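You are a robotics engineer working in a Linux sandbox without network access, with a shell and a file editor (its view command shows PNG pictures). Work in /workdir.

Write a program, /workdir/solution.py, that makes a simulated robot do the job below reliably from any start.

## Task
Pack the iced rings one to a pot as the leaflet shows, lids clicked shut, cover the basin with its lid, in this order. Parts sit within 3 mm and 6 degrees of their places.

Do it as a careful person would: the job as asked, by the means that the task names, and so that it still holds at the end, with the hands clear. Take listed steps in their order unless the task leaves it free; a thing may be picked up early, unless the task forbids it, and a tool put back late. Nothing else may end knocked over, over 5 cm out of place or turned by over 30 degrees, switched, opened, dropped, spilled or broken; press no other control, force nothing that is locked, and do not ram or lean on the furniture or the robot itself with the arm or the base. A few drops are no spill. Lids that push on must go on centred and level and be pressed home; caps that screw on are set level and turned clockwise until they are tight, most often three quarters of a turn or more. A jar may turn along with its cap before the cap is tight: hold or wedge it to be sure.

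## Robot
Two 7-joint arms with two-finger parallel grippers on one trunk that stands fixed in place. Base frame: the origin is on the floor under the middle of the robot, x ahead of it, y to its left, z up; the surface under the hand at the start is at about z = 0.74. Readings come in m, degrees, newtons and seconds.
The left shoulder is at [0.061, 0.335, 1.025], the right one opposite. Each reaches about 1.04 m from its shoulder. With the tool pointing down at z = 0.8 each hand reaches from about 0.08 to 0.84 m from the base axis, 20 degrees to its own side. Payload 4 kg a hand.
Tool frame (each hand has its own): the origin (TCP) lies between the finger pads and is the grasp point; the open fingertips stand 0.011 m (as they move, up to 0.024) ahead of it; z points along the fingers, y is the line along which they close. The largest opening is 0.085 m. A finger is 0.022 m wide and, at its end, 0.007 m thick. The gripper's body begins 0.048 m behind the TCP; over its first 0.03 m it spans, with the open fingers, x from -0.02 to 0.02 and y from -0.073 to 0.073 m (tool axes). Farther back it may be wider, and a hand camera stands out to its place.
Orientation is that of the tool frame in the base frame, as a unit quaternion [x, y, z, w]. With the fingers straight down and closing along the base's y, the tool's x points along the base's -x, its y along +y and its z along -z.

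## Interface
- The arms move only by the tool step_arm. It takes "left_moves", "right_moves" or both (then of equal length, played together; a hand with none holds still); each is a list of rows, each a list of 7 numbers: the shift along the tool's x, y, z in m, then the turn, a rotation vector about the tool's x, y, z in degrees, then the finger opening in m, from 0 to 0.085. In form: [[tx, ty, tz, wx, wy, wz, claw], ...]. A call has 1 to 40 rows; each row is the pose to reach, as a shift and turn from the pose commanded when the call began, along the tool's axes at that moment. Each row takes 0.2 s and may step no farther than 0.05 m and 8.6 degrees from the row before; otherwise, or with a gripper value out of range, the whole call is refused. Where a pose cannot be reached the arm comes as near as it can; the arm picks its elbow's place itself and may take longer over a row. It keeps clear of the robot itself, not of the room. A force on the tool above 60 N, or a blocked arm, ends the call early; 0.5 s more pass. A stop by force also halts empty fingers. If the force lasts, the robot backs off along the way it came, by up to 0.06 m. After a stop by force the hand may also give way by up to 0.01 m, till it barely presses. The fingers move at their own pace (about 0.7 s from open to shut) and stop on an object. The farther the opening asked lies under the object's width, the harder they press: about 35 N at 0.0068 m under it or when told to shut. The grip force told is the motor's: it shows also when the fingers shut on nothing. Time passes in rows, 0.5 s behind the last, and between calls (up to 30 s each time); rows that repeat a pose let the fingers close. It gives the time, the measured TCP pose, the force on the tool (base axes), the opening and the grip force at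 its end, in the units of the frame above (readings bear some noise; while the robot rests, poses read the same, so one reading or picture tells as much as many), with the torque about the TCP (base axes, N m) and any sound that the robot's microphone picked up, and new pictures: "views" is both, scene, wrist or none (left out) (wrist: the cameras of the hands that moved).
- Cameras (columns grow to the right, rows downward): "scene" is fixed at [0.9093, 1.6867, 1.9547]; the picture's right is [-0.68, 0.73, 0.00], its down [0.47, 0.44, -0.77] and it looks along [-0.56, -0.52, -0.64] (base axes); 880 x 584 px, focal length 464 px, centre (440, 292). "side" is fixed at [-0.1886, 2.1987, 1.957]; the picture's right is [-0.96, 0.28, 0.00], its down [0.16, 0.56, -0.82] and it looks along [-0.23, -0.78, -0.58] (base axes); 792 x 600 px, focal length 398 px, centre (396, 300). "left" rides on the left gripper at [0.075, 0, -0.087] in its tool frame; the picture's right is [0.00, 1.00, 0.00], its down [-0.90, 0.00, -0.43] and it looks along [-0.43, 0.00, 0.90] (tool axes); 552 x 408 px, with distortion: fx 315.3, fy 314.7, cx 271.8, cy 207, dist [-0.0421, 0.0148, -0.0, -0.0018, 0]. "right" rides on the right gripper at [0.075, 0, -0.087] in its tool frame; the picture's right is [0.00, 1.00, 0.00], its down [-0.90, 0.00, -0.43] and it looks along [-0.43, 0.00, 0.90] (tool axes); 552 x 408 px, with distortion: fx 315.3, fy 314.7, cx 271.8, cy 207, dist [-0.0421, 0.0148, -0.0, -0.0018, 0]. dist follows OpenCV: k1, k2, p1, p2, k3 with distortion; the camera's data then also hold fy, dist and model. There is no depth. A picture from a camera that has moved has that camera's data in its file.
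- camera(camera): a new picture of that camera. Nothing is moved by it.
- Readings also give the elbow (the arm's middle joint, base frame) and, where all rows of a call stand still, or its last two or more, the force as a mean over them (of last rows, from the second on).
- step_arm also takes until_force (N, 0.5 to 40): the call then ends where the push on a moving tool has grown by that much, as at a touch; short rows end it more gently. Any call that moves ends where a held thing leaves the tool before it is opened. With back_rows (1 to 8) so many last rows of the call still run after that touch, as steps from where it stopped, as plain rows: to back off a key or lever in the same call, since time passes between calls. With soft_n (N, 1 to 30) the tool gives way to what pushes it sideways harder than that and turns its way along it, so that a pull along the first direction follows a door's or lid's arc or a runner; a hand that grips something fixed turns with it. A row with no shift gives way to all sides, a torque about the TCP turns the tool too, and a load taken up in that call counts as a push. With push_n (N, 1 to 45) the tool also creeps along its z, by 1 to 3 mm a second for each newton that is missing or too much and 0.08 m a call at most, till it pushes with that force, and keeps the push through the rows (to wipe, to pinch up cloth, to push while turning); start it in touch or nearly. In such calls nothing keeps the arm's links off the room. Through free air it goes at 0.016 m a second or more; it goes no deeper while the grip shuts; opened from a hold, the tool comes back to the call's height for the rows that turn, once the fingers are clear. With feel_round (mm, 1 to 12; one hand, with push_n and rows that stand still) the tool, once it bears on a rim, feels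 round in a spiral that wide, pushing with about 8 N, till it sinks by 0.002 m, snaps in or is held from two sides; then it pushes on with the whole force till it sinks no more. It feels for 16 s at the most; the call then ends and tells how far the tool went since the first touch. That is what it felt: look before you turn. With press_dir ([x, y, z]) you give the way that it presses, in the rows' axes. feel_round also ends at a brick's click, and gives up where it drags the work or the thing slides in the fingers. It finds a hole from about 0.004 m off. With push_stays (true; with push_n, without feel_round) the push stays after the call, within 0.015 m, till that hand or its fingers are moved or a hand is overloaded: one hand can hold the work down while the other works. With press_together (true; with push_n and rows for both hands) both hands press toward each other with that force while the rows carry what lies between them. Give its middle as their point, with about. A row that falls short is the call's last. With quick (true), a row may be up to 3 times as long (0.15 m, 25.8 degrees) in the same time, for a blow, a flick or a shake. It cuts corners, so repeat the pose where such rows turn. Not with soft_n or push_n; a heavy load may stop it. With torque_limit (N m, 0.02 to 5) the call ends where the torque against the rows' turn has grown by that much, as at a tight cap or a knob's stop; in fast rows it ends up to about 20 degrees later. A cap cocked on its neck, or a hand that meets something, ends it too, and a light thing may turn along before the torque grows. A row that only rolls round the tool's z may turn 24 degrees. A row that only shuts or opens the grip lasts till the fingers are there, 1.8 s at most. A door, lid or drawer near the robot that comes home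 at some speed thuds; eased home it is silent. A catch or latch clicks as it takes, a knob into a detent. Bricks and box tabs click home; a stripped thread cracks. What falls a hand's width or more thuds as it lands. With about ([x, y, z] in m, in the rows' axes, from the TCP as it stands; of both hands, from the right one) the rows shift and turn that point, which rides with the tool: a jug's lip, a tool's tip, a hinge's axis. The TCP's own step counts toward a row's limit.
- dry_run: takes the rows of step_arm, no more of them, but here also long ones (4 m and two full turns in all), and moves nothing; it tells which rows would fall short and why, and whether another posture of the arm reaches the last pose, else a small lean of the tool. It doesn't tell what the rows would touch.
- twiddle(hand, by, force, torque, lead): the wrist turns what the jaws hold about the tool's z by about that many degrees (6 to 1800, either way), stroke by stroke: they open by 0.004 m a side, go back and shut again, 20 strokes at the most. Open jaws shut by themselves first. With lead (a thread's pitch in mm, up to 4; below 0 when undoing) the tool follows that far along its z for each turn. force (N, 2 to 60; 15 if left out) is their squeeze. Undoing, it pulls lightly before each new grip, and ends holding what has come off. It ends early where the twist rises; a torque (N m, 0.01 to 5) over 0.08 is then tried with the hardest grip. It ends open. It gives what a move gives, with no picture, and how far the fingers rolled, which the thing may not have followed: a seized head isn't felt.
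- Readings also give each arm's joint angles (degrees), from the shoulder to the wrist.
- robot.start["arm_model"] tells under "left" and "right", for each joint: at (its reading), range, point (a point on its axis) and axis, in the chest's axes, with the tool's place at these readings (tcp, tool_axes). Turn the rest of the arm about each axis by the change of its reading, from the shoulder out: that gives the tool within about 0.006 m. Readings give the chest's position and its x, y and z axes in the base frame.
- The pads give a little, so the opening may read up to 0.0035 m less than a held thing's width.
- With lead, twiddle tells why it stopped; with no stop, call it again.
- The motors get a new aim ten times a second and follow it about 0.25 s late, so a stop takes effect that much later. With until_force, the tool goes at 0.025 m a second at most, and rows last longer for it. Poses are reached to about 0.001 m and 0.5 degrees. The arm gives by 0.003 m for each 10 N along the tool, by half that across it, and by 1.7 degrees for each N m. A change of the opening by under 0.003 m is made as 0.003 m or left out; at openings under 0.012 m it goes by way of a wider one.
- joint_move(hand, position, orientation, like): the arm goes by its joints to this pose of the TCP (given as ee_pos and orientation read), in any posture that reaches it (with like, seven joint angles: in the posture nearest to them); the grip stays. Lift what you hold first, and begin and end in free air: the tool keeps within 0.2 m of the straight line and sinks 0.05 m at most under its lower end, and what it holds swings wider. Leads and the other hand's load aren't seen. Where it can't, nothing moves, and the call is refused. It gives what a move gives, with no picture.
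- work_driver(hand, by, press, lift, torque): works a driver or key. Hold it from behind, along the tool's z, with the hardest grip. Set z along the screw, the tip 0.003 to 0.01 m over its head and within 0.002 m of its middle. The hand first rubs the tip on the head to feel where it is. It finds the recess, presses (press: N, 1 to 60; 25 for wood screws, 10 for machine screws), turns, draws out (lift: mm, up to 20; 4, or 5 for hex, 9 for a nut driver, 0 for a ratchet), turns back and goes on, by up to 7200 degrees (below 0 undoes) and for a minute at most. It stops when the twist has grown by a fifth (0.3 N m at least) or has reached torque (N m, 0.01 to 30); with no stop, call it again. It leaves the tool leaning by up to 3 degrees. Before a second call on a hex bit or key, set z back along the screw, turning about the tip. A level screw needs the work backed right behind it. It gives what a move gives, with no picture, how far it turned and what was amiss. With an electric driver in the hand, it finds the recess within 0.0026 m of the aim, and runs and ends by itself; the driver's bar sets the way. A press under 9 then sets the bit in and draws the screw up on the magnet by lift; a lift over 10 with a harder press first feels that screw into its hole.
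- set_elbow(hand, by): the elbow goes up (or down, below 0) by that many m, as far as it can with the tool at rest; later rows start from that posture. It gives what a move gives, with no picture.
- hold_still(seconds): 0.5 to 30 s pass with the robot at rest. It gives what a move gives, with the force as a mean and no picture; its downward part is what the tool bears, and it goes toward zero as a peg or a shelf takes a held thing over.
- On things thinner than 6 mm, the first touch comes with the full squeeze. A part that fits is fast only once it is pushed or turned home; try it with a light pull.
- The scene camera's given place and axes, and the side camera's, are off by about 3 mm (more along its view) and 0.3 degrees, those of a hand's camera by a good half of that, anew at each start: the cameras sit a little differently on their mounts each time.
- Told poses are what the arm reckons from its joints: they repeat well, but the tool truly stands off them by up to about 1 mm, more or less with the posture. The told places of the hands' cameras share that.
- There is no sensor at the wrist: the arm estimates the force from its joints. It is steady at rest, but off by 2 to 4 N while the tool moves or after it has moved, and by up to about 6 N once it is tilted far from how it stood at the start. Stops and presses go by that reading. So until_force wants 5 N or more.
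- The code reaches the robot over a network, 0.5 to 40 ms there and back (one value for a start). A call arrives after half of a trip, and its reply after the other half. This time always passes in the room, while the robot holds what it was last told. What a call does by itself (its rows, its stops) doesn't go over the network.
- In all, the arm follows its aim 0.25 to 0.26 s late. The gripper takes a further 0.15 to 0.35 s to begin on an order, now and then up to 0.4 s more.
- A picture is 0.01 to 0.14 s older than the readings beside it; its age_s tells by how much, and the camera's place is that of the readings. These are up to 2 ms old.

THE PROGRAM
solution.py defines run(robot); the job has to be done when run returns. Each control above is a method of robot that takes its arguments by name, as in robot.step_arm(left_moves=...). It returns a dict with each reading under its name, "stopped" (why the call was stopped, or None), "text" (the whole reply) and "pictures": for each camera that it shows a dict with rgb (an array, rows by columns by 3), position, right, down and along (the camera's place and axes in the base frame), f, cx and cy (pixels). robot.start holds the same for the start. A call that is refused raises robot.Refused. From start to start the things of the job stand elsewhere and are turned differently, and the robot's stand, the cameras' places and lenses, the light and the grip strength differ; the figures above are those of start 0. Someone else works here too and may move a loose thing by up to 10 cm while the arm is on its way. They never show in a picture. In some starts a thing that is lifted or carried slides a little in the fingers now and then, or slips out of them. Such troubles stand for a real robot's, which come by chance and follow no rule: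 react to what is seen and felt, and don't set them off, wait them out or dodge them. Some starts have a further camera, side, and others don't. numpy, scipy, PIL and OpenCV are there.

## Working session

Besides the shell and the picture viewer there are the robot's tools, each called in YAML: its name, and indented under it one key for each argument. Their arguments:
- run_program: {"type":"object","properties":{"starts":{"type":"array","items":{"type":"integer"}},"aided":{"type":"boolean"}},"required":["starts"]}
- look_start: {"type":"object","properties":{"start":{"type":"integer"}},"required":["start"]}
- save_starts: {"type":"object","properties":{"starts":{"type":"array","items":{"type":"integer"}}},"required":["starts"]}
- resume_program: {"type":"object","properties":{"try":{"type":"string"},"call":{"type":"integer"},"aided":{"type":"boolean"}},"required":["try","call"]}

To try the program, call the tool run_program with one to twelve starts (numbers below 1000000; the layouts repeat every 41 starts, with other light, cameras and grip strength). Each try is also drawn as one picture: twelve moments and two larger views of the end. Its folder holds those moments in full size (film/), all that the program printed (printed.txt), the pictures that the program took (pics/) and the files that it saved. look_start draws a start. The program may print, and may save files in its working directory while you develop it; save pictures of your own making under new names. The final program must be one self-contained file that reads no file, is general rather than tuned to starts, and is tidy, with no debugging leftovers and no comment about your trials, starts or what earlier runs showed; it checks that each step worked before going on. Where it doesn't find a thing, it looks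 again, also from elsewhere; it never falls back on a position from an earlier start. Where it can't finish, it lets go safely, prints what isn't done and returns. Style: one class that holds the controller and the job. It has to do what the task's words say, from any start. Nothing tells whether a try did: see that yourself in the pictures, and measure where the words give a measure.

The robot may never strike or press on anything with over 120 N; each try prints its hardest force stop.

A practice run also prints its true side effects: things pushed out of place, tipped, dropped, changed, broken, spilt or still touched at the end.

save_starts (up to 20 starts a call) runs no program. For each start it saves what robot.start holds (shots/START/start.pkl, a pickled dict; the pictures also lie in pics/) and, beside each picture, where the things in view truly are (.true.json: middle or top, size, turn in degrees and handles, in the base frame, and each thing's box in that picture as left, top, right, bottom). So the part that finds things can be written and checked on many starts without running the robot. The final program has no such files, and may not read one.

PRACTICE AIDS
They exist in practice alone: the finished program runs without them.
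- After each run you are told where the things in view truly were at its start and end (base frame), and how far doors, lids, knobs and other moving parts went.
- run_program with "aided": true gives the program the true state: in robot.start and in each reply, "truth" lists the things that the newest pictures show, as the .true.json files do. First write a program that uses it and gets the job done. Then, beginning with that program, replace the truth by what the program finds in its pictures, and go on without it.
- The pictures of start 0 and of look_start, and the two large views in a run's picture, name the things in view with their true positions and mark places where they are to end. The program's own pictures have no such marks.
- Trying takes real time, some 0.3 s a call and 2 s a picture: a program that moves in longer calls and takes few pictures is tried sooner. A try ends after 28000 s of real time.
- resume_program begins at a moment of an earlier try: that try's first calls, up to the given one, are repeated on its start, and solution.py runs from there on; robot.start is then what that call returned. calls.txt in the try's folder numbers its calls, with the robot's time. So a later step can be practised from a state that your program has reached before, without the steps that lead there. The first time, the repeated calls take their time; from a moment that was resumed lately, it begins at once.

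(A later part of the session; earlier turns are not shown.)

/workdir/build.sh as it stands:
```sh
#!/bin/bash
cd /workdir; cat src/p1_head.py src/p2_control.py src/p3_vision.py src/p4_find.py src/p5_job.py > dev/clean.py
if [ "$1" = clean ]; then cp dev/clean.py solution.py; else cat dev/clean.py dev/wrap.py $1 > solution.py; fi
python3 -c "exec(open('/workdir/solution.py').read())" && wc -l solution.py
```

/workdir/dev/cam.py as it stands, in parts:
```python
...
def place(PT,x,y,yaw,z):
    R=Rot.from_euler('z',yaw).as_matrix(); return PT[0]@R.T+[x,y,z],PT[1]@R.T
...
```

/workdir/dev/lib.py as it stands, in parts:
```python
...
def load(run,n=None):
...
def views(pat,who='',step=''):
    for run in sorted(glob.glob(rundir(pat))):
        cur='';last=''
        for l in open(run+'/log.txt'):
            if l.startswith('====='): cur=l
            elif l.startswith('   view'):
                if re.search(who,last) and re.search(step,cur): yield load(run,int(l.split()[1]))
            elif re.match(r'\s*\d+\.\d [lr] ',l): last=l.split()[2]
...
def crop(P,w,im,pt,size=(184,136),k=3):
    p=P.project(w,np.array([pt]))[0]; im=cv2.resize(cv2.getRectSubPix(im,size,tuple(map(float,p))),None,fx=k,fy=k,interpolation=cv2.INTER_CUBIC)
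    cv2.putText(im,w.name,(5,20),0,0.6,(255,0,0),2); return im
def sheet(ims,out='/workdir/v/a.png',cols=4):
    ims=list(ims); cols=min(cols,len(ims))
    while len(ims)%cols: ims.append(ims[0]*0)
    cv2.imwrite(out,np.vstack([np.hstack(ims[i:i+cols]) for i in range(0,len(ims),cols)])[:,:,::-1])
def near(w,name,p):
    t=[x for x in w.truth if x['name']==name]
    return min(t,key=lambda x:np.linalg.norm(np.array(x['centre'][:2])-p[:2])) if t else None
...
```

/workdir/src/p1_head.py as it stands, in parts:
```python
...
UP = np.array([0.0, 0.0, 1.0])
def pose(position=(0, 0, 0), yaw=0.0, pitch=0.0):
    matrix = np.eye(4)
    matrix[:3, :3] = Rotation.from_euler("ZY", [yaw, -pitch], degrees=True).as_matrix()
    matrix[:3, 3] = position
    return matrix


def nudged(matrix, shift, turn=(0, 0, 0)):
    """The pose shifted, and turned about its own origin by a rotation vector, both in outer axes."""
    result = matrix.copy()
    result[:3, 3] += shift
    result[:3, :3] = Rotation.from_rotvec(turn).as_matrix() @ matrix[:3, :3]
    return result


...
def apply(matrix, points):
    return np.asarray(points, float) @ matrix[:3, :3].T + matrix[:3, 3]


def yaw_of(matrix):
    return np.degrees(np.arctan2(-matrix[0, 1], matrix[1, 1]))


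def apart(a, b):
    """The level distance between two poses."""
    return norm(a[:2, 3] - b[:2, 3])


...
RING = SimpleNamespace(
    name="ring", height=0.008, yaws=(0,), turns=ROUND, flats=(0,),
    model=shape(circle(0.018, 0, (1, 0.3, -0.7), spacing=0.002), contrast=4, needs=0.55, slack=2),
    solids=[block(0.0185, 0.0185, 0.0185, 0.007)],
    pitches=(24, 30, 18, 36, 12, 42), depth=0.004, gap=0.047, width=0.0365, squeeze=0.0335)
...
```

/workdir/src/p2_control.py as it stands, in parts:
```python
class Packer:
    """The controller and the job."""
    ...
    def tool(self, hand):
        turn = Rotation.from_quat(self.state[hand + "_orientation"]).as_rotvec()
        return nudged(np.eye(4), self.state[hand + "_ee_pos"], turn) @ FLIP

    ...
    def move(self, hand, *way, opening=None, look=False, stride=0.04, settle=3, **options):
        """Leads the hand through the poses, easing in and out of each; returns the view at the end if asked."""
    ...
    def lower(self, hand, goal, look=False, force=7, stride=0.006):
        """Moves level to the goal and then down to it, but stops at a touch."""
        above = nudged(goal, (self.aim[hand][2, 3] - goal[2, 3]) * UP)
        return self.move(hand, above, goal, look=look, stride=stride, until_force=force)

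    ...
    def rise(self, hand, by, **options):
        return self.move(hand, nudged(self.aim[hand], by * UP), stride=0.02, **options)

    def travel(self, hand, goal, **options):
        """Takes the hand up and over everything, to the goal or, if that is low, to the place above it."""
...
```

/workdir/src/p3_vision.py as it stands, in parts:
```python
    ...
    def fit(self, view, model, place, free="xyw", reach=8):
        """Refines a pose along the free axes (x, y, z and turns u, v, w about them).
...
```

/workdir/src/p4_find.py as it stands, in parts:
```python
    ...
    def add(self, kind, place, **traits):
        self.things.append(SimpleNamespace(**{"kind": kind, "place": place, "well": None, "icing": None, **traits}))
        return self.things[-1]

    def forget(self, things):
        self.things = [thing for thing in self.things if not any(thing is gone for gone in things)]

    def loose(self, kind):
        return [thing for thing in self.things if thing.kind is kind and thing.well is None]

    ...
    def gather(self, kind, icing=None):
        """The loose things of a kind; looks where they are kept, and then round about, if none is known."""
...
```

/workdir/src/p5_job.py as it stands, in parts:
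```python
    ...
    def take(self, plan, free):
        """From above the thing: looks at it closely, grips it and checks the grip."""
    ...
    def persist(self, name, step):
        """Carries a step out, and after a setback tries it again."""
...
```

```bash
cd /workdir; ls; ls runs; ls runs/013_start0 | head -30; grep -n "=====" runs/013_start0/log.txt; sed -n '/===== fill pot 1/,/===== fill pot 3/p' runs/013_start0/log.txt | cut -c1-230
```

```text
build.sh
dev
pics
runs
shots
solution.py
src
start0
v
002_start1
004_start0
005_start0
006_start0
007_start0
008_start0
009_start0
010_start11
010_start14
010_start16
010_start23
010_start25
010_start3
010_start32
010_start33
010_start34
010_start36
010_start4
010_start5
011_start0
012_start0
013_start0
calls.txt
film
film.png
log.txt
pics
printed.txt
solution.py
v001.pkl
v002.pkl
v003.pkl
v004.pkl
v005.pkl
v006.pkl
v007.pkl
v008.pkl
v009.pkl
v010.pkl
v011.pkl
v012.pkl
v013.pkl
v014.pkl
v015.pkl
v016.pkl
v017.pkl
v018.pkl
v019.pkl
v020.pkl
v021.pkl
v022.pkl
v023.pkl
1:===== find the board 0
5:===== check the right camera 11
18:===== check the left camera 20
32:===== find the tray and the basin 31
43:===== set pot 1 46
78:===== set pot 2 69
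105:===== set pot 3 91
130:===== set pot 4 113
154:===== set pot 5 138
178:===== set pot 6 171
201:===== fill pot 1 204
243:===== fill pot 2 231
305:===== fill pot 3 279
334:===== fill pot 4 312
362:===== fill pot 5 335
389:===== fill pot 6 360
520:===== clear the hands 446
===== fill pot 1 204
 254.4 r set_ring>fetch>gather>overlook>travel>park>travel n20 p [ 0.4593 -0.2191  1.0901] y0 pi10 e [-0.7  0.9  0.1] 0.4 F [-0.2, 0.4, -1.6] w 0.0659 0.0 q [ 35   7  20  92   1  72 -16] ey -0.3 
 257.5 l set_ring>fetch>gather>overlook>travel n13 p [0.5364 0.4731 0.8987] y-0 pi25 e [-0.9  0.1  0.1] 0.1 F [-1.4, -1.8, -0.1] w 0.0851 0.1 q [ 15  30  53 117 -66  39  81] ey 0.28 
   view 42
     fit RING notice ok sup 1.00 sh 1.00 [0.5524 0.4705 0.751 ] y-0.0 d [-0.7  0.5  0. ] err [ 0.4 -1.5] top 0.758 tilt 0
     fit RING notice ok sup 1.00 sh 1.00 [0.6155 0.554  0.751 ] y-0.0 d [-0.6  0.   0. ] err [ 0.5 -1. ] top 0.758 tilt 0
     fit RING notice ok sup 1.00 sh 1.00 [0.5212 0.4292 0.751 ] y-0.0 d [-0.4 -0.3  0. ] err [-30.8 -42.8] top 0.758 tilt 0
     fit RING notice ok sup 1.00 sh 1.00 [0.6322 0.4768 0.751 ] y-0.0 d [-0.4  0.8  0. ] err [32.2 40.8] top 0.758 tilt 0
     fit RING notice ok sup 1.00 sh 1.00 [0.584  0.5123 0.751 ] y-0.0 d [-0.6  0.3  0. ] err [-0.  -1.7] top 0.758 tilt 0
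     fit RING notice ok sup 0.93 sh 1.00 [0.6638 0.5181 0.751 ] y-0.0 d [1.2 0.1 0. ] err [ 0.8 -0.9] top 0.758 tilt 0
     fit RING notice ok sup 1.00 sh 1.00 [0.5691 0.3925 0.751 ] y-0.0 d [-0.5  0.5  0. ] err [ 0.1 -2.5] top 0.758 tilt 0
     fit RING notice ok sup 0.89 sh 1.00 [0.6003 0.435  0.751 ] y-0.0 d [-0.8  0.9  0. ] err [ 0.3 -1. ] top 0.758 tilt 0
   plan left ring [0.552 0.47 ] yaw -30 pitch 24 clear 2.4 t 0.2
 260.5 l set_ring>fetch>travel n10 p [0.5497 0.4717 0.8481] y-30 pi24 e [ 0.  -0.4  0.1] 0.5 F [-1.7, -0.2, 0.3] w 0.0474 0.1 q [  0  39  42 108 -67  52 112] ey 0.34 
   view 43
     fit RING notice ok sup 0.96 sh 1.00 [0.5522 0.4705 0.751 ] y-0.0 d [-0.3  0.   0. ] err [ 0.2 -1.5] top 0.758 tilt 0
     fit RING notice ok sup 0.79 sh 0.43 [0.521  0.4295 0.751 ] y-0.0 d [-0.2  0.3  0. ] err [-31.  -42.5] top 0.758 tilt 0
     fit RING notice ok sup 1.00 sh 1.00 [0.6319 0.477  0.751 ] y-0.0 d [-0.2  0.1  0. ] err [31.9 41. ] top 0.758 tilt 0
     fit RING notice ok sup 0.90 sh 0.70 [0.5841 0.5125 0.751 ] y-0.0 d [0.1 0.2 0. ] err [ 0.1 -1.5] top 0.758 tilt 0
     fit RING notice ok sup 0.95 sh 1.00 [0.5688 0.3925 0.751 ] y-0.0 d [-0.3 -0.   0. ] err [-0.2 -2.5] top 0.758 tilt 0
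     fit RING notice ok sup 0.88 sh 1.00 [0.5998 0.435  0.751 ] y-0.0 d [-0.5  0.   0. ] err [-0.2 -1. ] top 0.758 tilt 0
     fit RING notice ok sup 0.98 sh 1.00 [0.6152 0.5544 0.751 ] y-0.0 d [4.3 2.9 0. ] err [ 0.2 -0.6] top 0.758 tilt 0
 264.9 l set_ring>fetch>take>lower n18 p [0.5491 0.4718 0.7946] y-30 pi24 e [-0.3 -0.3 -0.6] 0.1 F [-2.3, -3.1, -0.6] w 0.0474 0.1 q [ -4  44  37 110 -74  48 121] ey 0.36 
   view 44
     fit RING take ok sup 0.79 sh 1.00 [0.5527 0.4702 0.751 ] y-0.0 d [ 0.5 -0.4  0. ] err [ 0.7 -1.8] top 0.758 tilt 0
 267.5 l set_ring>fetch>take>lower n10 p [0.55   0.472  0.7728] y-30 pi24 e [0.1 0.2 0.6] 0.1 F [-2.0, -3.2, -0.3] w 0.0474 0.0 q [ -5  47  36 110 -78  47 124] ey 0.36 
 269.2 l set_ring>fetch>take n3 p [0.55   0.472  0.7728] y-30 pi24 e [0.1 0.1 0.3] 0.1 F [-2.1, -3.3, -0.4] w 0.0368 10.1 q [ -5  47  36 110 -78  47 124] ey 0.36 
 273.7 l set_ring>line_up>travel n20 p [0.6312 0.1751 0.8474] y-12 pi24 e [-0.4 -0.7 -0.4] 0.3 F [-3.0, -3.2, 0.6] w 0.0368 10.0 q [ 46  44  48 102 -63  34  49] ey 0.12 
   view 45
     fit BOARD still_there ok sup 1.00 sh 0.62 [0.6702 0.0796 0.757 ] y-2.5 d [ 0. -2.  0.] err [ 0.2 -1.4] top 0.757 tilt 0
     fit POT see_pot ok sup 0.61 sh 1.00 [0.7032 0.1578 0.772 ] y-2.5 d [-0.  -0.1  0. ] err [ 0.2 -2.2] top 0.772 tilt 0
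 275.7 l set_ring>line_up>travel n7 p [0.6994 0.1584 0.8467] y-12 pi24 e [-0.6 -0.2 -1.1] 0.1 F [-1.5, -4.1, -1.3] w 0.0368 9.7 q [ 43  52  50  86 -61  42  41] ey 0.11 
 279.3 l set_ring>line_up>lower n15 p [0.7004 0.1586 0.8075] y-12 pi24 e [ 0.4  0.  -0.3] 0.1 F [-2.8, -2.1, 1.4] w 0.0368 10.7 q [ 41  55  46  88 -64  38  44] ey 0.11 
   view 46
     fit RING_IN_POT line_up ok sup 0.88 sh 0.75 [0.7018 0.1565 0.7857] y-12.5 d [-1.7 -1.4  0. ] err [-0.2 -1.5] top 0.793 tilt 1
     fit BOARD still_there ok sup 1.00 sh 0.46 [0.6704 0.0797 0.757 ] y-2.4 d [0.2 0.1 0. ] err [ 0.4 -1.3] top 0.757 tilt 0
 281.8 l set_ring>lower n10 p [0.7017 0.1601 0.8001] y-12 pi24 e [-0.1  0.1  0.3] 0.1 F [-1.6, -2.2, 1.2] w 0.0368 10.5 q [ 40  55  45  88 -65  37  45] ey 0.11 
 283.1 l set_ring>release n4 p [0.7017 0.1601 0.8001] y-12 pi24 e [0. 0. 0.] 0.0 F [-1.5, -2.2, 1.3] w 0.0467 0.0 q [ 40  55  45  88 -65  37  45] ey 0.11 
 285.1 l set_ring>release>rise n7 p [0.7015 0.1599 0.8449] y-12 pi24 e [-0.2 -0.2 -0.2] 0.0 F [-1.7, -2.1, -2.0] w 0.0467 0.1 q [ 42  52  50  86 -61  42  41] ey 0.11 
   view 47
     fit POT see_pot ok sup 0.98 sh 1.00 [0.7029 0.1587 0.772 ] y-2.4 d [-0.4  0.8  0. ] err [-0.1 -1.3] top 0.772 tilt 0
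     fit RING_IN_POT set_ring ok sup 0.88 sh 1.00 [0.703  0.1617 0.759 ] y-2.4 d [0.1 3.  0. ] err [-0.  -0.3] top 0.766 tilt 0
===== fill pot 2 231
   plan left ring [0.6   0.435] yaw -0 pitch 42 clear 5.1 t 0.1
 289.4 l set_ring>fetch>travel n17 p [0.5926 0.4347 0.8478] y-0 pi42 e [-0.2 -0.3 -0.2] 0.3 F [-1.4, -1.3, 0.0] w 0.0467 0.0 q [  18   44   53  127 -121   49  124] ey 0.25 
   view 48
     fit RING notice ok sup 0.98 sh 0.75 [0.6326 0.477  0.751 ] y-0.0 d [ 0.7 -0.   0. ] err [-30.4 -42. ] top 0.758 tilt 0
     fit RING notice ok sup 0.88 sh 0.46 [0.5696 0.3928 0.751 ] y-0.0 d [0.7 0.4 0. ] err [ 0.6 -2.2] top 0.758 tilt 0
     fit RING notice ok sup 0.89 sh 1.00 [0.6005 0.4349 0.751 ] y-0.0 d [ 0.7 -0.1  0. ] err [ 0.5 -1.1] top 0.758 tilt 0
     fit RING notice ok sup 0.66 sh 1.00 [0.6646 0.5178 0.751 ] y-0.0 d [4.7 3.3 0. ] err [ 1.6 -1.2] top 0.758 tilt 0
     fit RING notice ok sup 0.88 sh 0.46 [0.5696 0.3928 0.751 ] y-0.0 d [-0.3 -3.1  0. ] err [ 0.6 -2.2] top 0.758 tilt 0
 294.0 l set_ring>fetch>take>lower n19 p [0.5934 0.4354 0.7934] y-0 pi42 e [-0.1  0.5 -0.8] 0.3 F [-2.5, -2.5, -1.8] w 0.0467 0.0 q [  16   54   50  128 -130   56  130] ey 0.24 
   view 49
     fit RING take ok sup 0.82 sh 1.00 [0.6005 0.435  0.751 ] y-0.0 d [0.  0.1 0. ] err [ 0.5 -1. ] top 0.758 tilt 0
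 296.6 l set_ring>fetch>take>lower n10 p [0.5936 0.4346 0.7712] y0 pi42 e [ 0.1 -0.4 -0. ] 0.5 F [-0.6, -1.7, -0.8] w 0.0467 0.0 q [  16   58   49  128 -134   58  131] ey 0.24 
 298.1 l set_ring>fetch>take n3 p [0.5936 0.4345 0.7712] y0 pi42 e [ 0.  -0.3 -0. ] 0.3 F [-0.5, -1.7, -0.8] w 0.0368 9.4 q [  16   58   49  128 -134   58  131] ey 0.24 
 302.6 l set_ring>line_up>travel n20 p [0.6284 0.1078 0.8453] y-22 pi42 e [-1.   0.2 -0.9] 0.1 F [-1.3, -1.7, -2.0] w 0.0368 10.5 q [  48   44   41  116 -126   29  114] ey 0.11 
   view 50
     fit BOARD still_there ok sup 1.00 sh 0.77 [0.6704 0.0792 0.757 ] y-2.5 d [ 0.  -0.5  0. ] err [ 0.4 -1.8] top 0.757 tilt 0
     fit POT see_pot ok sup 0.67 sh 1.00 [0.6998 0.0782 0.772 ] y-2.5 d [-1. -0.  0.] err [-0.2 -1.8] top 0.772 tilt 0
 304.8 l set_ring>line_up>travel n8 p [0.6932 0.0811 0.8463] y-22 pi42 e [-0.2  0.3  0.1] 0.1 F [-1.3, -0.1, -1.0] w 0.0368 9.6 q [  41   46   32  102 -112   21  101] ey 0.13 
 308.4 l set_ring>line_up>lower n15 p [0.693  0.0805 0.806 ] y-22 pi42 e [-0.4 -0.3 -0.2] 0.1 F [-0.8, -1.9, -0.9] w 0.0368 10.1 q [  44   53   36  102 -123   26  107] ey 0.1 
   view 51
     fit RING_IN_POT line_up ok sup 0.73 sh 0.79 [0.7007 0.0746 0.7858] y-22.5 d [ 1.3 -3.2  0. ] err [ 1.7 -3.4] top 0.793 tilt 0
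     fit BOARD still_there ok sup 1.00 sh 0.61 [0.6706 0.0794 0.757 ] y-2.4 d [0.2 0.2 0. ] err [ 0.6 -1.6] top 0.757 tilt 0
 310.9 l set_ring>lower n10 p [0.6922 0.0842 0.7978] y-22 pi42 e [ 0.1  0.1 -0.4] 0.1 F [-0.7, -2.7, -0.2] w 0.0368 10.0 q [  44   54   37  103 -124   28  109] ey 0.1 
 312.6 l set_ring>release n4 p [0.6922 0.0842 0.7978] y-22 pi42 e [ 0. -0.  0.] 0.0 F [-0.7, -2.8, -0.1] w 0.0467 0.0 q [  44   54   37  103 -124   28  109] ey 0.1 
 314.6 l set_ring>release>rise n7 p [0.6921 0.0841 0.8428] y-22 pi42 e [-0.1 -0.1  0. ] 0.0 F [-2.2, -3.7, -2.1] w 0.0467 0.1 q [  41   47   32  102 -114   22  102] ey 0.13 
   view 52
     fit POT see_pot ok sup 0.66 sh 0.99 [0.7004 0.0783 0.772 ] y-2.4 d [ 0.4 -0.1  0. ] err [ 0.4 -1.7] top 0.772 tilt 0
     fit RING_IN_POT set_ring NO sup 0.48 sh 1.00 [0.7038 0.0775 0.759 ] y-2.4 d [ 3.5 -0.8  0. ] err [ 5.8 -3.5] top 0.766 tilt 0
!!!! RuntimeError('the ring is not in its pot')
 316.1 l recover n3 p [0.6921 0.0842 0.8428] y-22 pi42 e [-0.1  0.   0. ] 0.0 F [-2.2, -3.8, -2.2] w 0.057 0.1 q [  41   47   32  102 -114   22  102] ey 0.13 
 317.6 l recover>travel n5 p [0.6921 0.0843 0.8478] y-22 pi42 e [-0.   0.1 -0.2] 0.0 F [0.8, -2.2, 0.0] w 0.057 0.1 q [  41   46   32  102 -112   21  101] ey 0.13 
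 322.8 l park>travel n23 p [0.4594 0.3989 1.0907] y0 pi10 e [-0.6 -1.1  0.7] 0.4 F [-3.3, -2.7, -0.1] w 0.057 0.2 q [ 54  12  79  95 -16  74  28] ey 0.26 
   plan left ring [0.665 0.518] yaw 20 pitch 36 clear 1.5 t 0.2
 327.1 l set_ring>fetch>travel n18 p [0.6593 0.5153 0.849 ] y20 pi36 e [-0.2 -0.6  1. ] 0.1 F [-2.6, -1.0, -1.6] w 0.0467 0.2 q [  8  43  37 107 -95  20  81] ey 0.3 
   view 53
     fit RING notice ok sup 1.00 sh 0.27 [0.6163 0.5543 0.751 ] y-0.0 d [ 1.1 -0.1  0. ] err [ 1.3 -0.7] top 0.758 tilt 0
     fit RING notice ok sup 0.90 sh 0.75 [0.6314 0.4771 0.751 ] y-0.0 d [-1.3  0.1  0. ] err [-31.6 -41.9] top 0.758 tilt 0
     fit RING notice ok sup 0.83 sh 0.43 [0.5837 0.5122 0.751 ] y-0.0 d [-0.3 -0.3  0. ] err [-0.3 -1.8] top 0.758 tilt 0
     fit RING notice ok sup 0.96 sh 1.00 [0.6631 0.5182 0.751 ] y-0.0 d [-1.5  0.4  0. ] err [ 0.1 -0.8] top 0.758 tilt 0
     fit RING notice ok sup 0.79 sh 0.43 [0.5838 0.5122 0.751 ] y-0.0 d [-2.8  0.5  0. ] err [-0.2 -1.8] top 0.758 tilt 0
     fit RING notice ok sup 1.00 sh 0.27 [0.6163 0.5543 0.751 ] y-0.0 d [-0.2  2.   0. ] err [ 1.3 -0.7] top 0.758 tilt 0
 331.6 l set_ring>fetch>take>lower n19 p [0.658  0.5161 0.7952] y20 pi36 e [-0.  -0.2  0.4] 0.2 F [0.0, -2.7, -0.8] w 0.0467 0.1 q [  10   51   40  108 -114   25   97] ey 0.28 
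   view 54
     fit RING take ok sup 0.80 sh 1.00 [0.6627 0.5186 0.751 ] y-0.0 d [-0.3  0.5  0. ] err [-0.3 -0.4] top 0.758 tilt 0
 334.4 l set_ring>fetch>take>lower n11 p [0.658  0.5167 0.7719] y20 pi36 e [ 0.3 -0.1  0.1] 0.2 F [-2.2, -0.5, 0.8] w 0.0467 0.0 q [  10   55   42  108 -120   28  100] ey 0.27 
 335.9 l set_ring>fetch>take n3 p [0.658  0.5167 0.772 ] y20 pi36 e [ 0.2 -0.1  0.1] 0.1 F [-2.3, -0.5, 0.9] w 0.0368 9.6 q [  10   55   42  108 -120   28  100] ey 0.27 
 341.3 l set_ring>line_up>travel n24 p [0.6273 0.0951 0.8476] y-12 pi36 e [0.2 0.5 0.6] 0.5 F [-0.6, -1.2, -0.6] w 0.0368 9.7 q [  40   39   19  109 -115    3   98] ey 0.17 
   view 55
     fit BOARD still_there ok sup 1.00 sh 0.79 [0.6705 0.0795 0.757 ] y-2.4 d [-0.1  0.   0. ] err [ 0.5 -1.5] top 0.757 tilt 0
     fit POT see_pot ok sup 0.50 sh 1.00 [0.7004 0.0782 0.772 ] y-2.4 d [ 0.2 -0.1  0. ] err [ 0.4 -1.8] top 0.772 tilt 0
 343.3 l set_ring>line_up>travel n7 p [0.6953 0.0797 0.8467] y-12 pi36 e [-0.1  0.4 -0.3] 0.3 F [-0.7, -1.7, -2.2] w 0.0368 9.3 q [  19   44  -10   93 -116  -15  110] ey 0.24 
 346.9 l set_ring>line_up>lower n15 p [0.6957 0.0793 0.8071] y-12 pi36 e [ 0.3 -0.   0.1] 0.3 F [-2.0, -2.9, -1.3] w 0.0368 9.0 q [  26   48    1   94 -110   -7  100] ey 0.2 
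   view 56
     fit RING_IN_POT line_up ok sup 0.78 sh 0.73 [0.7014 0.0776 0.7861] y-12.2 d [ 0.6 -0.7  0. ] err [ 0.4 -0.4] top 0.793 tilt 0
     fit BOARD still_there ok sup 1.00 sh 0.61 [0.6707 0.0796 0.757 ] y-2.4 d [0.2 0.2 0. ] err [ 0.7 -1.4] top 0.757 tilt 0
 349.3 l set_ring>lower n9 p [0.6949 0.0807 0.7993] y-12 pi36 e [0.1 0.7 0.3] 0.3 F [-1.4, -2.7, -1.7] w 0.0368 9.5 q [  28   49    5   95 -109   -4   97] ey 0.19 
 350.6 l set_ring>release n4 p [0.695  0.0807 0.7993] y-12 pi36 e [0.1 0.  0. ] 0.0 F [-1.4, -2.8, -1.6] w 0.0467 0.0 q [  28   49    5   95 -109   -4   97] ey 0.19 
 352.5 l set_ring>release>rise n7 p [0.6953 0.0806 0.8442] y-12 pi36 e [ 0.4 -0.1 -0.1] 0.2 F [-1.0, -3.1, -0.3] w 0.0467 0.0 q [  19   45   -9   94 -116  -14  110] ey 0.24 
   view 57
     fit POT see_pot ok sup 0.77 sh 1.00 [0.7003 0.0788 0.772 ] y-2.4 d [-0.4  0.4  0. ] err [ 0.3 -1.2] top 0.772 tilt 0
     fit RING_IN_POT set_ring ok sup 0.54 sh 1.00 [0.7011 0.0824 0.759 ] y-2.4 d [0.8 3.5 0. ] err [2.1 1.4] top 0.766 tilt 0
===== fill pot 3 279
```

View /workdir/start0/pics/000_right.png

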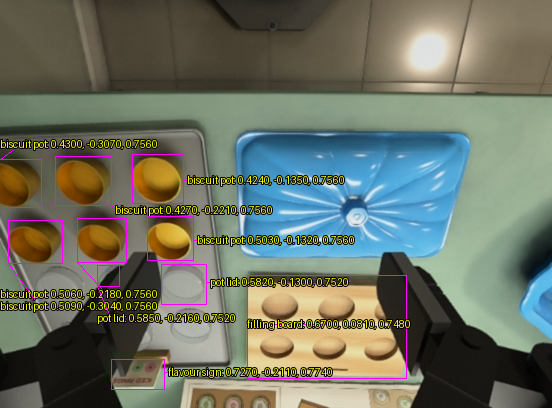

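```bash
cd /workdir; cat > dev/r1.py <<'E'
exec(open('/workdir/dev/lib.py').read())
ims=[]
for P,w in views('013_start0','line_up>lower|release>rise','fill'):
    hov='line_up' in w.who
    c=(w.tool@P.load.held)[:3,3] if P.load else apply(w.tool,[0,0,-0.07])
    t=near(w,'iced ring',c); p=near(w,'biscuit pot',c)
    print(w.name,hov,'tool',w.tool[:3,3],'ring',t and (t['centre'],t['foot_top_z'],t['tilt'],t.get('turn'),t.get('size')),'pot',p and p['centre'])
    if t:
        ims.append(crop(P,w,w.rgb,t['centre'],(130,110) if hov else (104,88),3 if hov else 3.75))
print(t)
sheet([cv2.resize(i,(390,330)) for i in ims[:12]])
E
python3 dev/r1.py
```

```text
0/v046 fill pot 1 True tool [0.7004 0.1586 0.8075] ring ([0.702, 0.158, 0.785], [0.778, 0.793], 1, None, [0.037, 0.037, 0.015]) pot [0.703, 0.16, 0.759]
0/v047 fill pot 1 False tool [0.7015 0.1599 0.8449] ring ([0.703, 0.162, 0.758], [0.751, 0.766], 0, None, [0.037, 0.037, 0.015]) pot [0.703, 0.16, 0.759]
0/v051 fill pot 2 True tool [0.693  0.0805 0.806 ] ring ([0.699, 0.078, 0.785], [0.778, 0.793], 0, None, [0.037, 0.037, 0.015]) pot [0.7, 0.08, 0.759]
0/v052 fill pot 2 False tool [0.6921 0.0841 0.8428] ring ([0.698, 0.081, 0.758], [0.751, 0.766], 0, None, [0.037, 0.037, 0.015]) pot [0.7, 0.08, 0.759]
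0/v056 fill pot 2 True tool [0.6957 0.0793 0.8071] ring ([0.701, 0.078, 0.786], [0.778, 0.793], 0, None, [0.037, 0.037, 0.015]) pot [0.7, 0.08, 0.759]
0/v057 fill pot 2 False tool [0.6953 0.0806 0.8442] ring ([0.7, 0.08, 0.773], [0.766, 0.781], 0, None, [0.037, 0.037, 0.015]) pot [0.7, 0.08, 0.759]
0/v061 fill pot 3 True tool [0.6938 0.0003 0.8073] ring ([0.695, -0.001, 0.785], [0.777, 0.792], 0, None, [0.037, 0.037, 0.015]) pot [0.697, 0.001, 0.759]
0/v062 fill pot 3 False tool [0.6955 0.001  0.8444] ring ([0.695, -0.002, 0.758], [0.751, 0.766], 0, None, [0.037, 0.037, 0.015]) pot [0.697, 0.001, 0.759]
0/v066 fill pot 4 True tool [0.6214 0.1626 0.8074] ring ([0.624, 0.162, 0.786], [0.778, 0.793], 0, None, [0.037, 0.037, 0.015]) pot [0.623, 0.164, 0.759]
0/v067 fill pot 4 False tool [0.6212 0.1645 0.8443] ring ([0.624, 0.164, 0.758], [0.751, 0.766], 0, None, [0.037, 0.037, 0.015]) pot [0.623, 0.164, 0.759]
0/v071 fill pot 5 True tool [0.6152 0.0832 0.8076] ring ([0.62, 0.081, 0.786], [0.778, 0.793], 1, None, [0.037, 0.037, 0.015]) pot [0.62, 0.084, 0.759]
0/v072 fill pot 5 False tool [0.6132 0.0854 0.8441] ring ([0.62, 0.087, 0.758], [0.751, 0.766], 0, None, [0.037, 0.037, 0.015]) pot [0.62, 0.084, 0.759]
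{'name': 'iced ring', 'centre': [0.62, 0.087, 0.758], 'size': [0.037, 0.037, 0.015], 'yaw': -122.0, 'tilt': 0, 'foot_top_z': [0.751, 0.766]}
```

View /workdir/v/a.png

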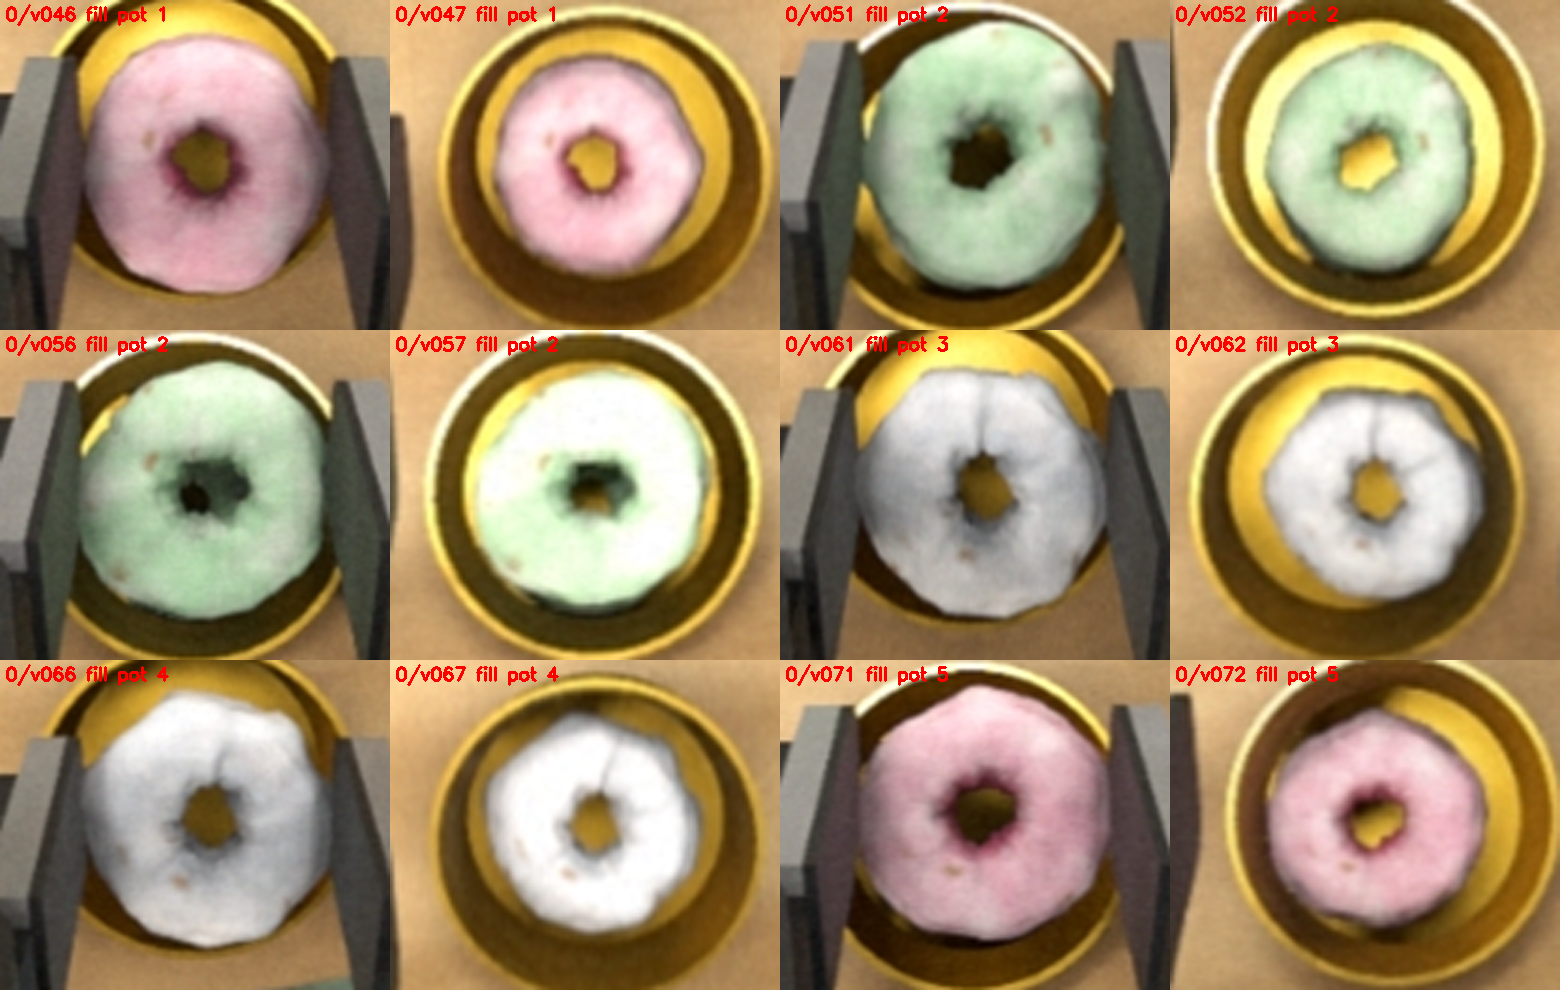

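```bash
cd /workdir; cat > dev/x_drop.py <<'E'


def run(robot):
    P = Packer(robot)
    P.persist("a", P.get_ready); P.persist("b", partial(P.calibrate, "left")); P.persist("c", P.survey)
    rings = P.gather(RING, "pink")
    ring = min(P.loose(RING), key=lambda t: apart(t.place, P.basin.place))
    home = ring.place.copy()
    def true(v, p):
        t = min([t for t in v.truth if t["name"] == "iced ring"], key=lambda t: norm(np.array(t["centre"][:2]) - p[:2, 3]))
        return np.array(t["centre"]), t["tilt"]
    for name, depth, pitch, squeeze, opening, drop in [("cur", .004, 24, .0335, .047, .019), ("small", .004, 24, .0335, .039, .019),
            ("light", .004, 24, .0345, .0385, .019), ("shallow", -.001, 24, .0335, .039, .013), ("shallow12", -.002, 12, .0335, .039, .012), ("shallowbig", -.002, 12, .0335, .047, .012)]:
        RING.depth, RING.pitches, RING.squeeze = depth, (pitch,), squeeze
        out = []
        for k in range(5):
            try:
                plan = P.plan([ring], home, "left")
                P.lower("left", nudged(plan.place @ plan.grip, 0.03 * UP)) if out or name != "cur" else P.travel("left", plan.place @ plan.grip, opening=RING.gap)
                P.take(plan, "xy")
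                f = P.state["left_finger_force"]; wd = P.state["left_width"]
                tool = nudged(P.aim["left"], [*(home - P.aim["left"] @ P.load.held)[:2, 3], drop])
                P.rise("left", drop); v = P.move("left", tool, look=True)
                a = true(v, home); P.load = None
                P.move("left", opening=opening, settle=3)
                P.move("left", opening=RING.gap)
                v = P.rise("left", 0.03, look=True)
                b = true(v, home)
                seen = P.fit(v, RING.model, pose([*b[0][:2], home[2, 3]]), "xy")
                ring = P.add(RING, seen.place)
                d = (b[0] - a[0]) @ pose(yaw=yaw_of(tool))[:3, :3]
                out.append(f"({d[0]*1e3:.0f},{d[1]*1e3:.0f},{d[2]*1e3:.0f}) t{a[1]} f{f:.0f} w{wd*1e3:.1f}")
            except RuntimeError as e:
                out.append(str(e)); P.load = None
                P.move("left", opening=RING.gap); v = P.rise("left", 0.03, look=True)
                P.forget([ring]); ring = P.add(RING, pose([*true(v, home)[0][:2], home[2, 3]]))
        print(name, out)
E
./build.sh dev/x_drop.py
```

```text
1032 solution.py
```

run_program:
  starts: [0]
  aided: true

```text
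start 0: the program ran to its end; ended at 491 s after 253 calls; force stops 0; side effects: none; picture: runs/014_start0/film.png
truly, at the start (base frame, m): filling board middle [0.67, 0.081, 0.748], turned -92.0 degrees; biscuit pot middle [0.424, -0.135, 0.756], turned -88.0 degrees; iced ring middle [0.552, 0.472, 0.75], turned 143.0 degrees; biscuit pot middle [0.427, -0.221, 0.756], turned -88.0 degrees; iced ring middle [0.663, 0.519, 0.75], turned -167.0 degrees; biscuit pot middle [0.43, -0.307, 0.756], turned -88.0 degrees; iced ring middle [0.584, 0.514, 0.75], turned -117.0 degrees; biscuit pot middle [0.503, -0.132, 0.756], turned -88.0 degrees; iced ring middle [0.569, 0.395, 0.75], turned -67.0 degrees; biscuit pot middle [0.506, -0.218, 0.756], turned -88.0 degrees; iced ring middle [0.615, 0.555, 0.75], turned -17.0 degrees; biscuit pot middle [0.509, -0.304, 0.756], turned -88.0 degrees; iced ring middle [0.6, 0.436, 0.75], turned 33.0 degrees; flavour sign middle [0.727, -0.211, 0.774], turned -88.0 degrees; pot lid middle [0.582, -0.13, 0.752], turned -88.0 degrees; pot lid middle [0.585, -0.216, 0.752], turned -88.0 degrees
truly, at the end (base frame, m): filling board middle [0.67, 0.081, 0.748], turned -92.0 degrees; biscuit pot middle [0.424, -0.135, 0.756], turned -88.0 degrees; iced ring middle [0.552, 0.472, 0.75], turned 143.0 degrees; biscuit pot middle [0.427, -0.221, 0.756], turned -88.0 degrees; iced ring middle [0.663, 0.519, 0.75], turned -167.0 degrees; biscuit pot middle [0.43, -0.307, 0.756], turned -88.0 degrees; iced ring middle [0.584, 0.514, 0.75], turned -117.0 degrees; biscuit pot middle [0.503, -0.132, 0.756], turned -88.0 degrees; iced ring middle [0.568, 0.393, 0.75], turned -67.0 degrees; biscuit pot middle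 [0.506, -0.218, 0.756], turned -88.0 degrees; iced ring middle [0.615, 0.555, 0.75], turned -17.0 degrees; biscuit pot middle [0.509, -0.304, 0.756], turned -88.0 degrees; iced ring middle [0.602, 0.427, 0.75], turned 47.0 degrees; flavour sign middle [0.727, -0.211, 0.774], turned -88.0 degrees; pot lid middle [0.582, -0.13, 0.752], turned -88.0 degrees; pot lid middle [0.585, -0.216, 0.752], turned -88.0 degrees
cur ['(-0,-1,-19) t0 f10 w36.8', '(0,0,-20) t1 f10 w36.8', '(0,-1,-20) t0 f9 w36.8', '(-1,-0,-20) t1 f10 w36.8', '(-0,-1,-19) t1 f10 w36.5']
small ['(1,0,-20) t1 f7 w35.8', '(0,0,-19) t1 f6 w35.5', '(0,1,-19) t1 f6 w35.8', '(0,-1,-20) t0 f7 w35.8', '(-1,1,-19) t0 f7 w35.8']
light ['(0,-1,-20) t0 f4 w35.8', '(-1,0,-19) t0 f4 w35.5', '(0,0,-20) t0 f5 w36.8', '(0,0,-19) t0 f4 w35.8', '(-0,1,-19) t0 f4 w35.8']
shallow ['(-1,0,-13) t2 f4 w35.2', '(-2,0,-13) t0 f5 w35.5', '(-2,1,-14) t1 f10 w35.5', '(-2,-0,-13) t0 f6 w35.5', '(-1,-0,-14) t0 f5 w35.5']
shallow12 ['the ring is not properly in the fingers', 'the ring is not properly in the fingers', 'the ring is not properly in the fingers', 'the ring is not properly in the fingers', 'the ring is not properly in the fingers']
shallowbig ['the ring is not properly in the fingers', 'the ring is not properly in the fingers', 'the ring is not properly in the fingers', 'the ring is not properly in the fingers', 'the ring is not properly in the fingers']
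```

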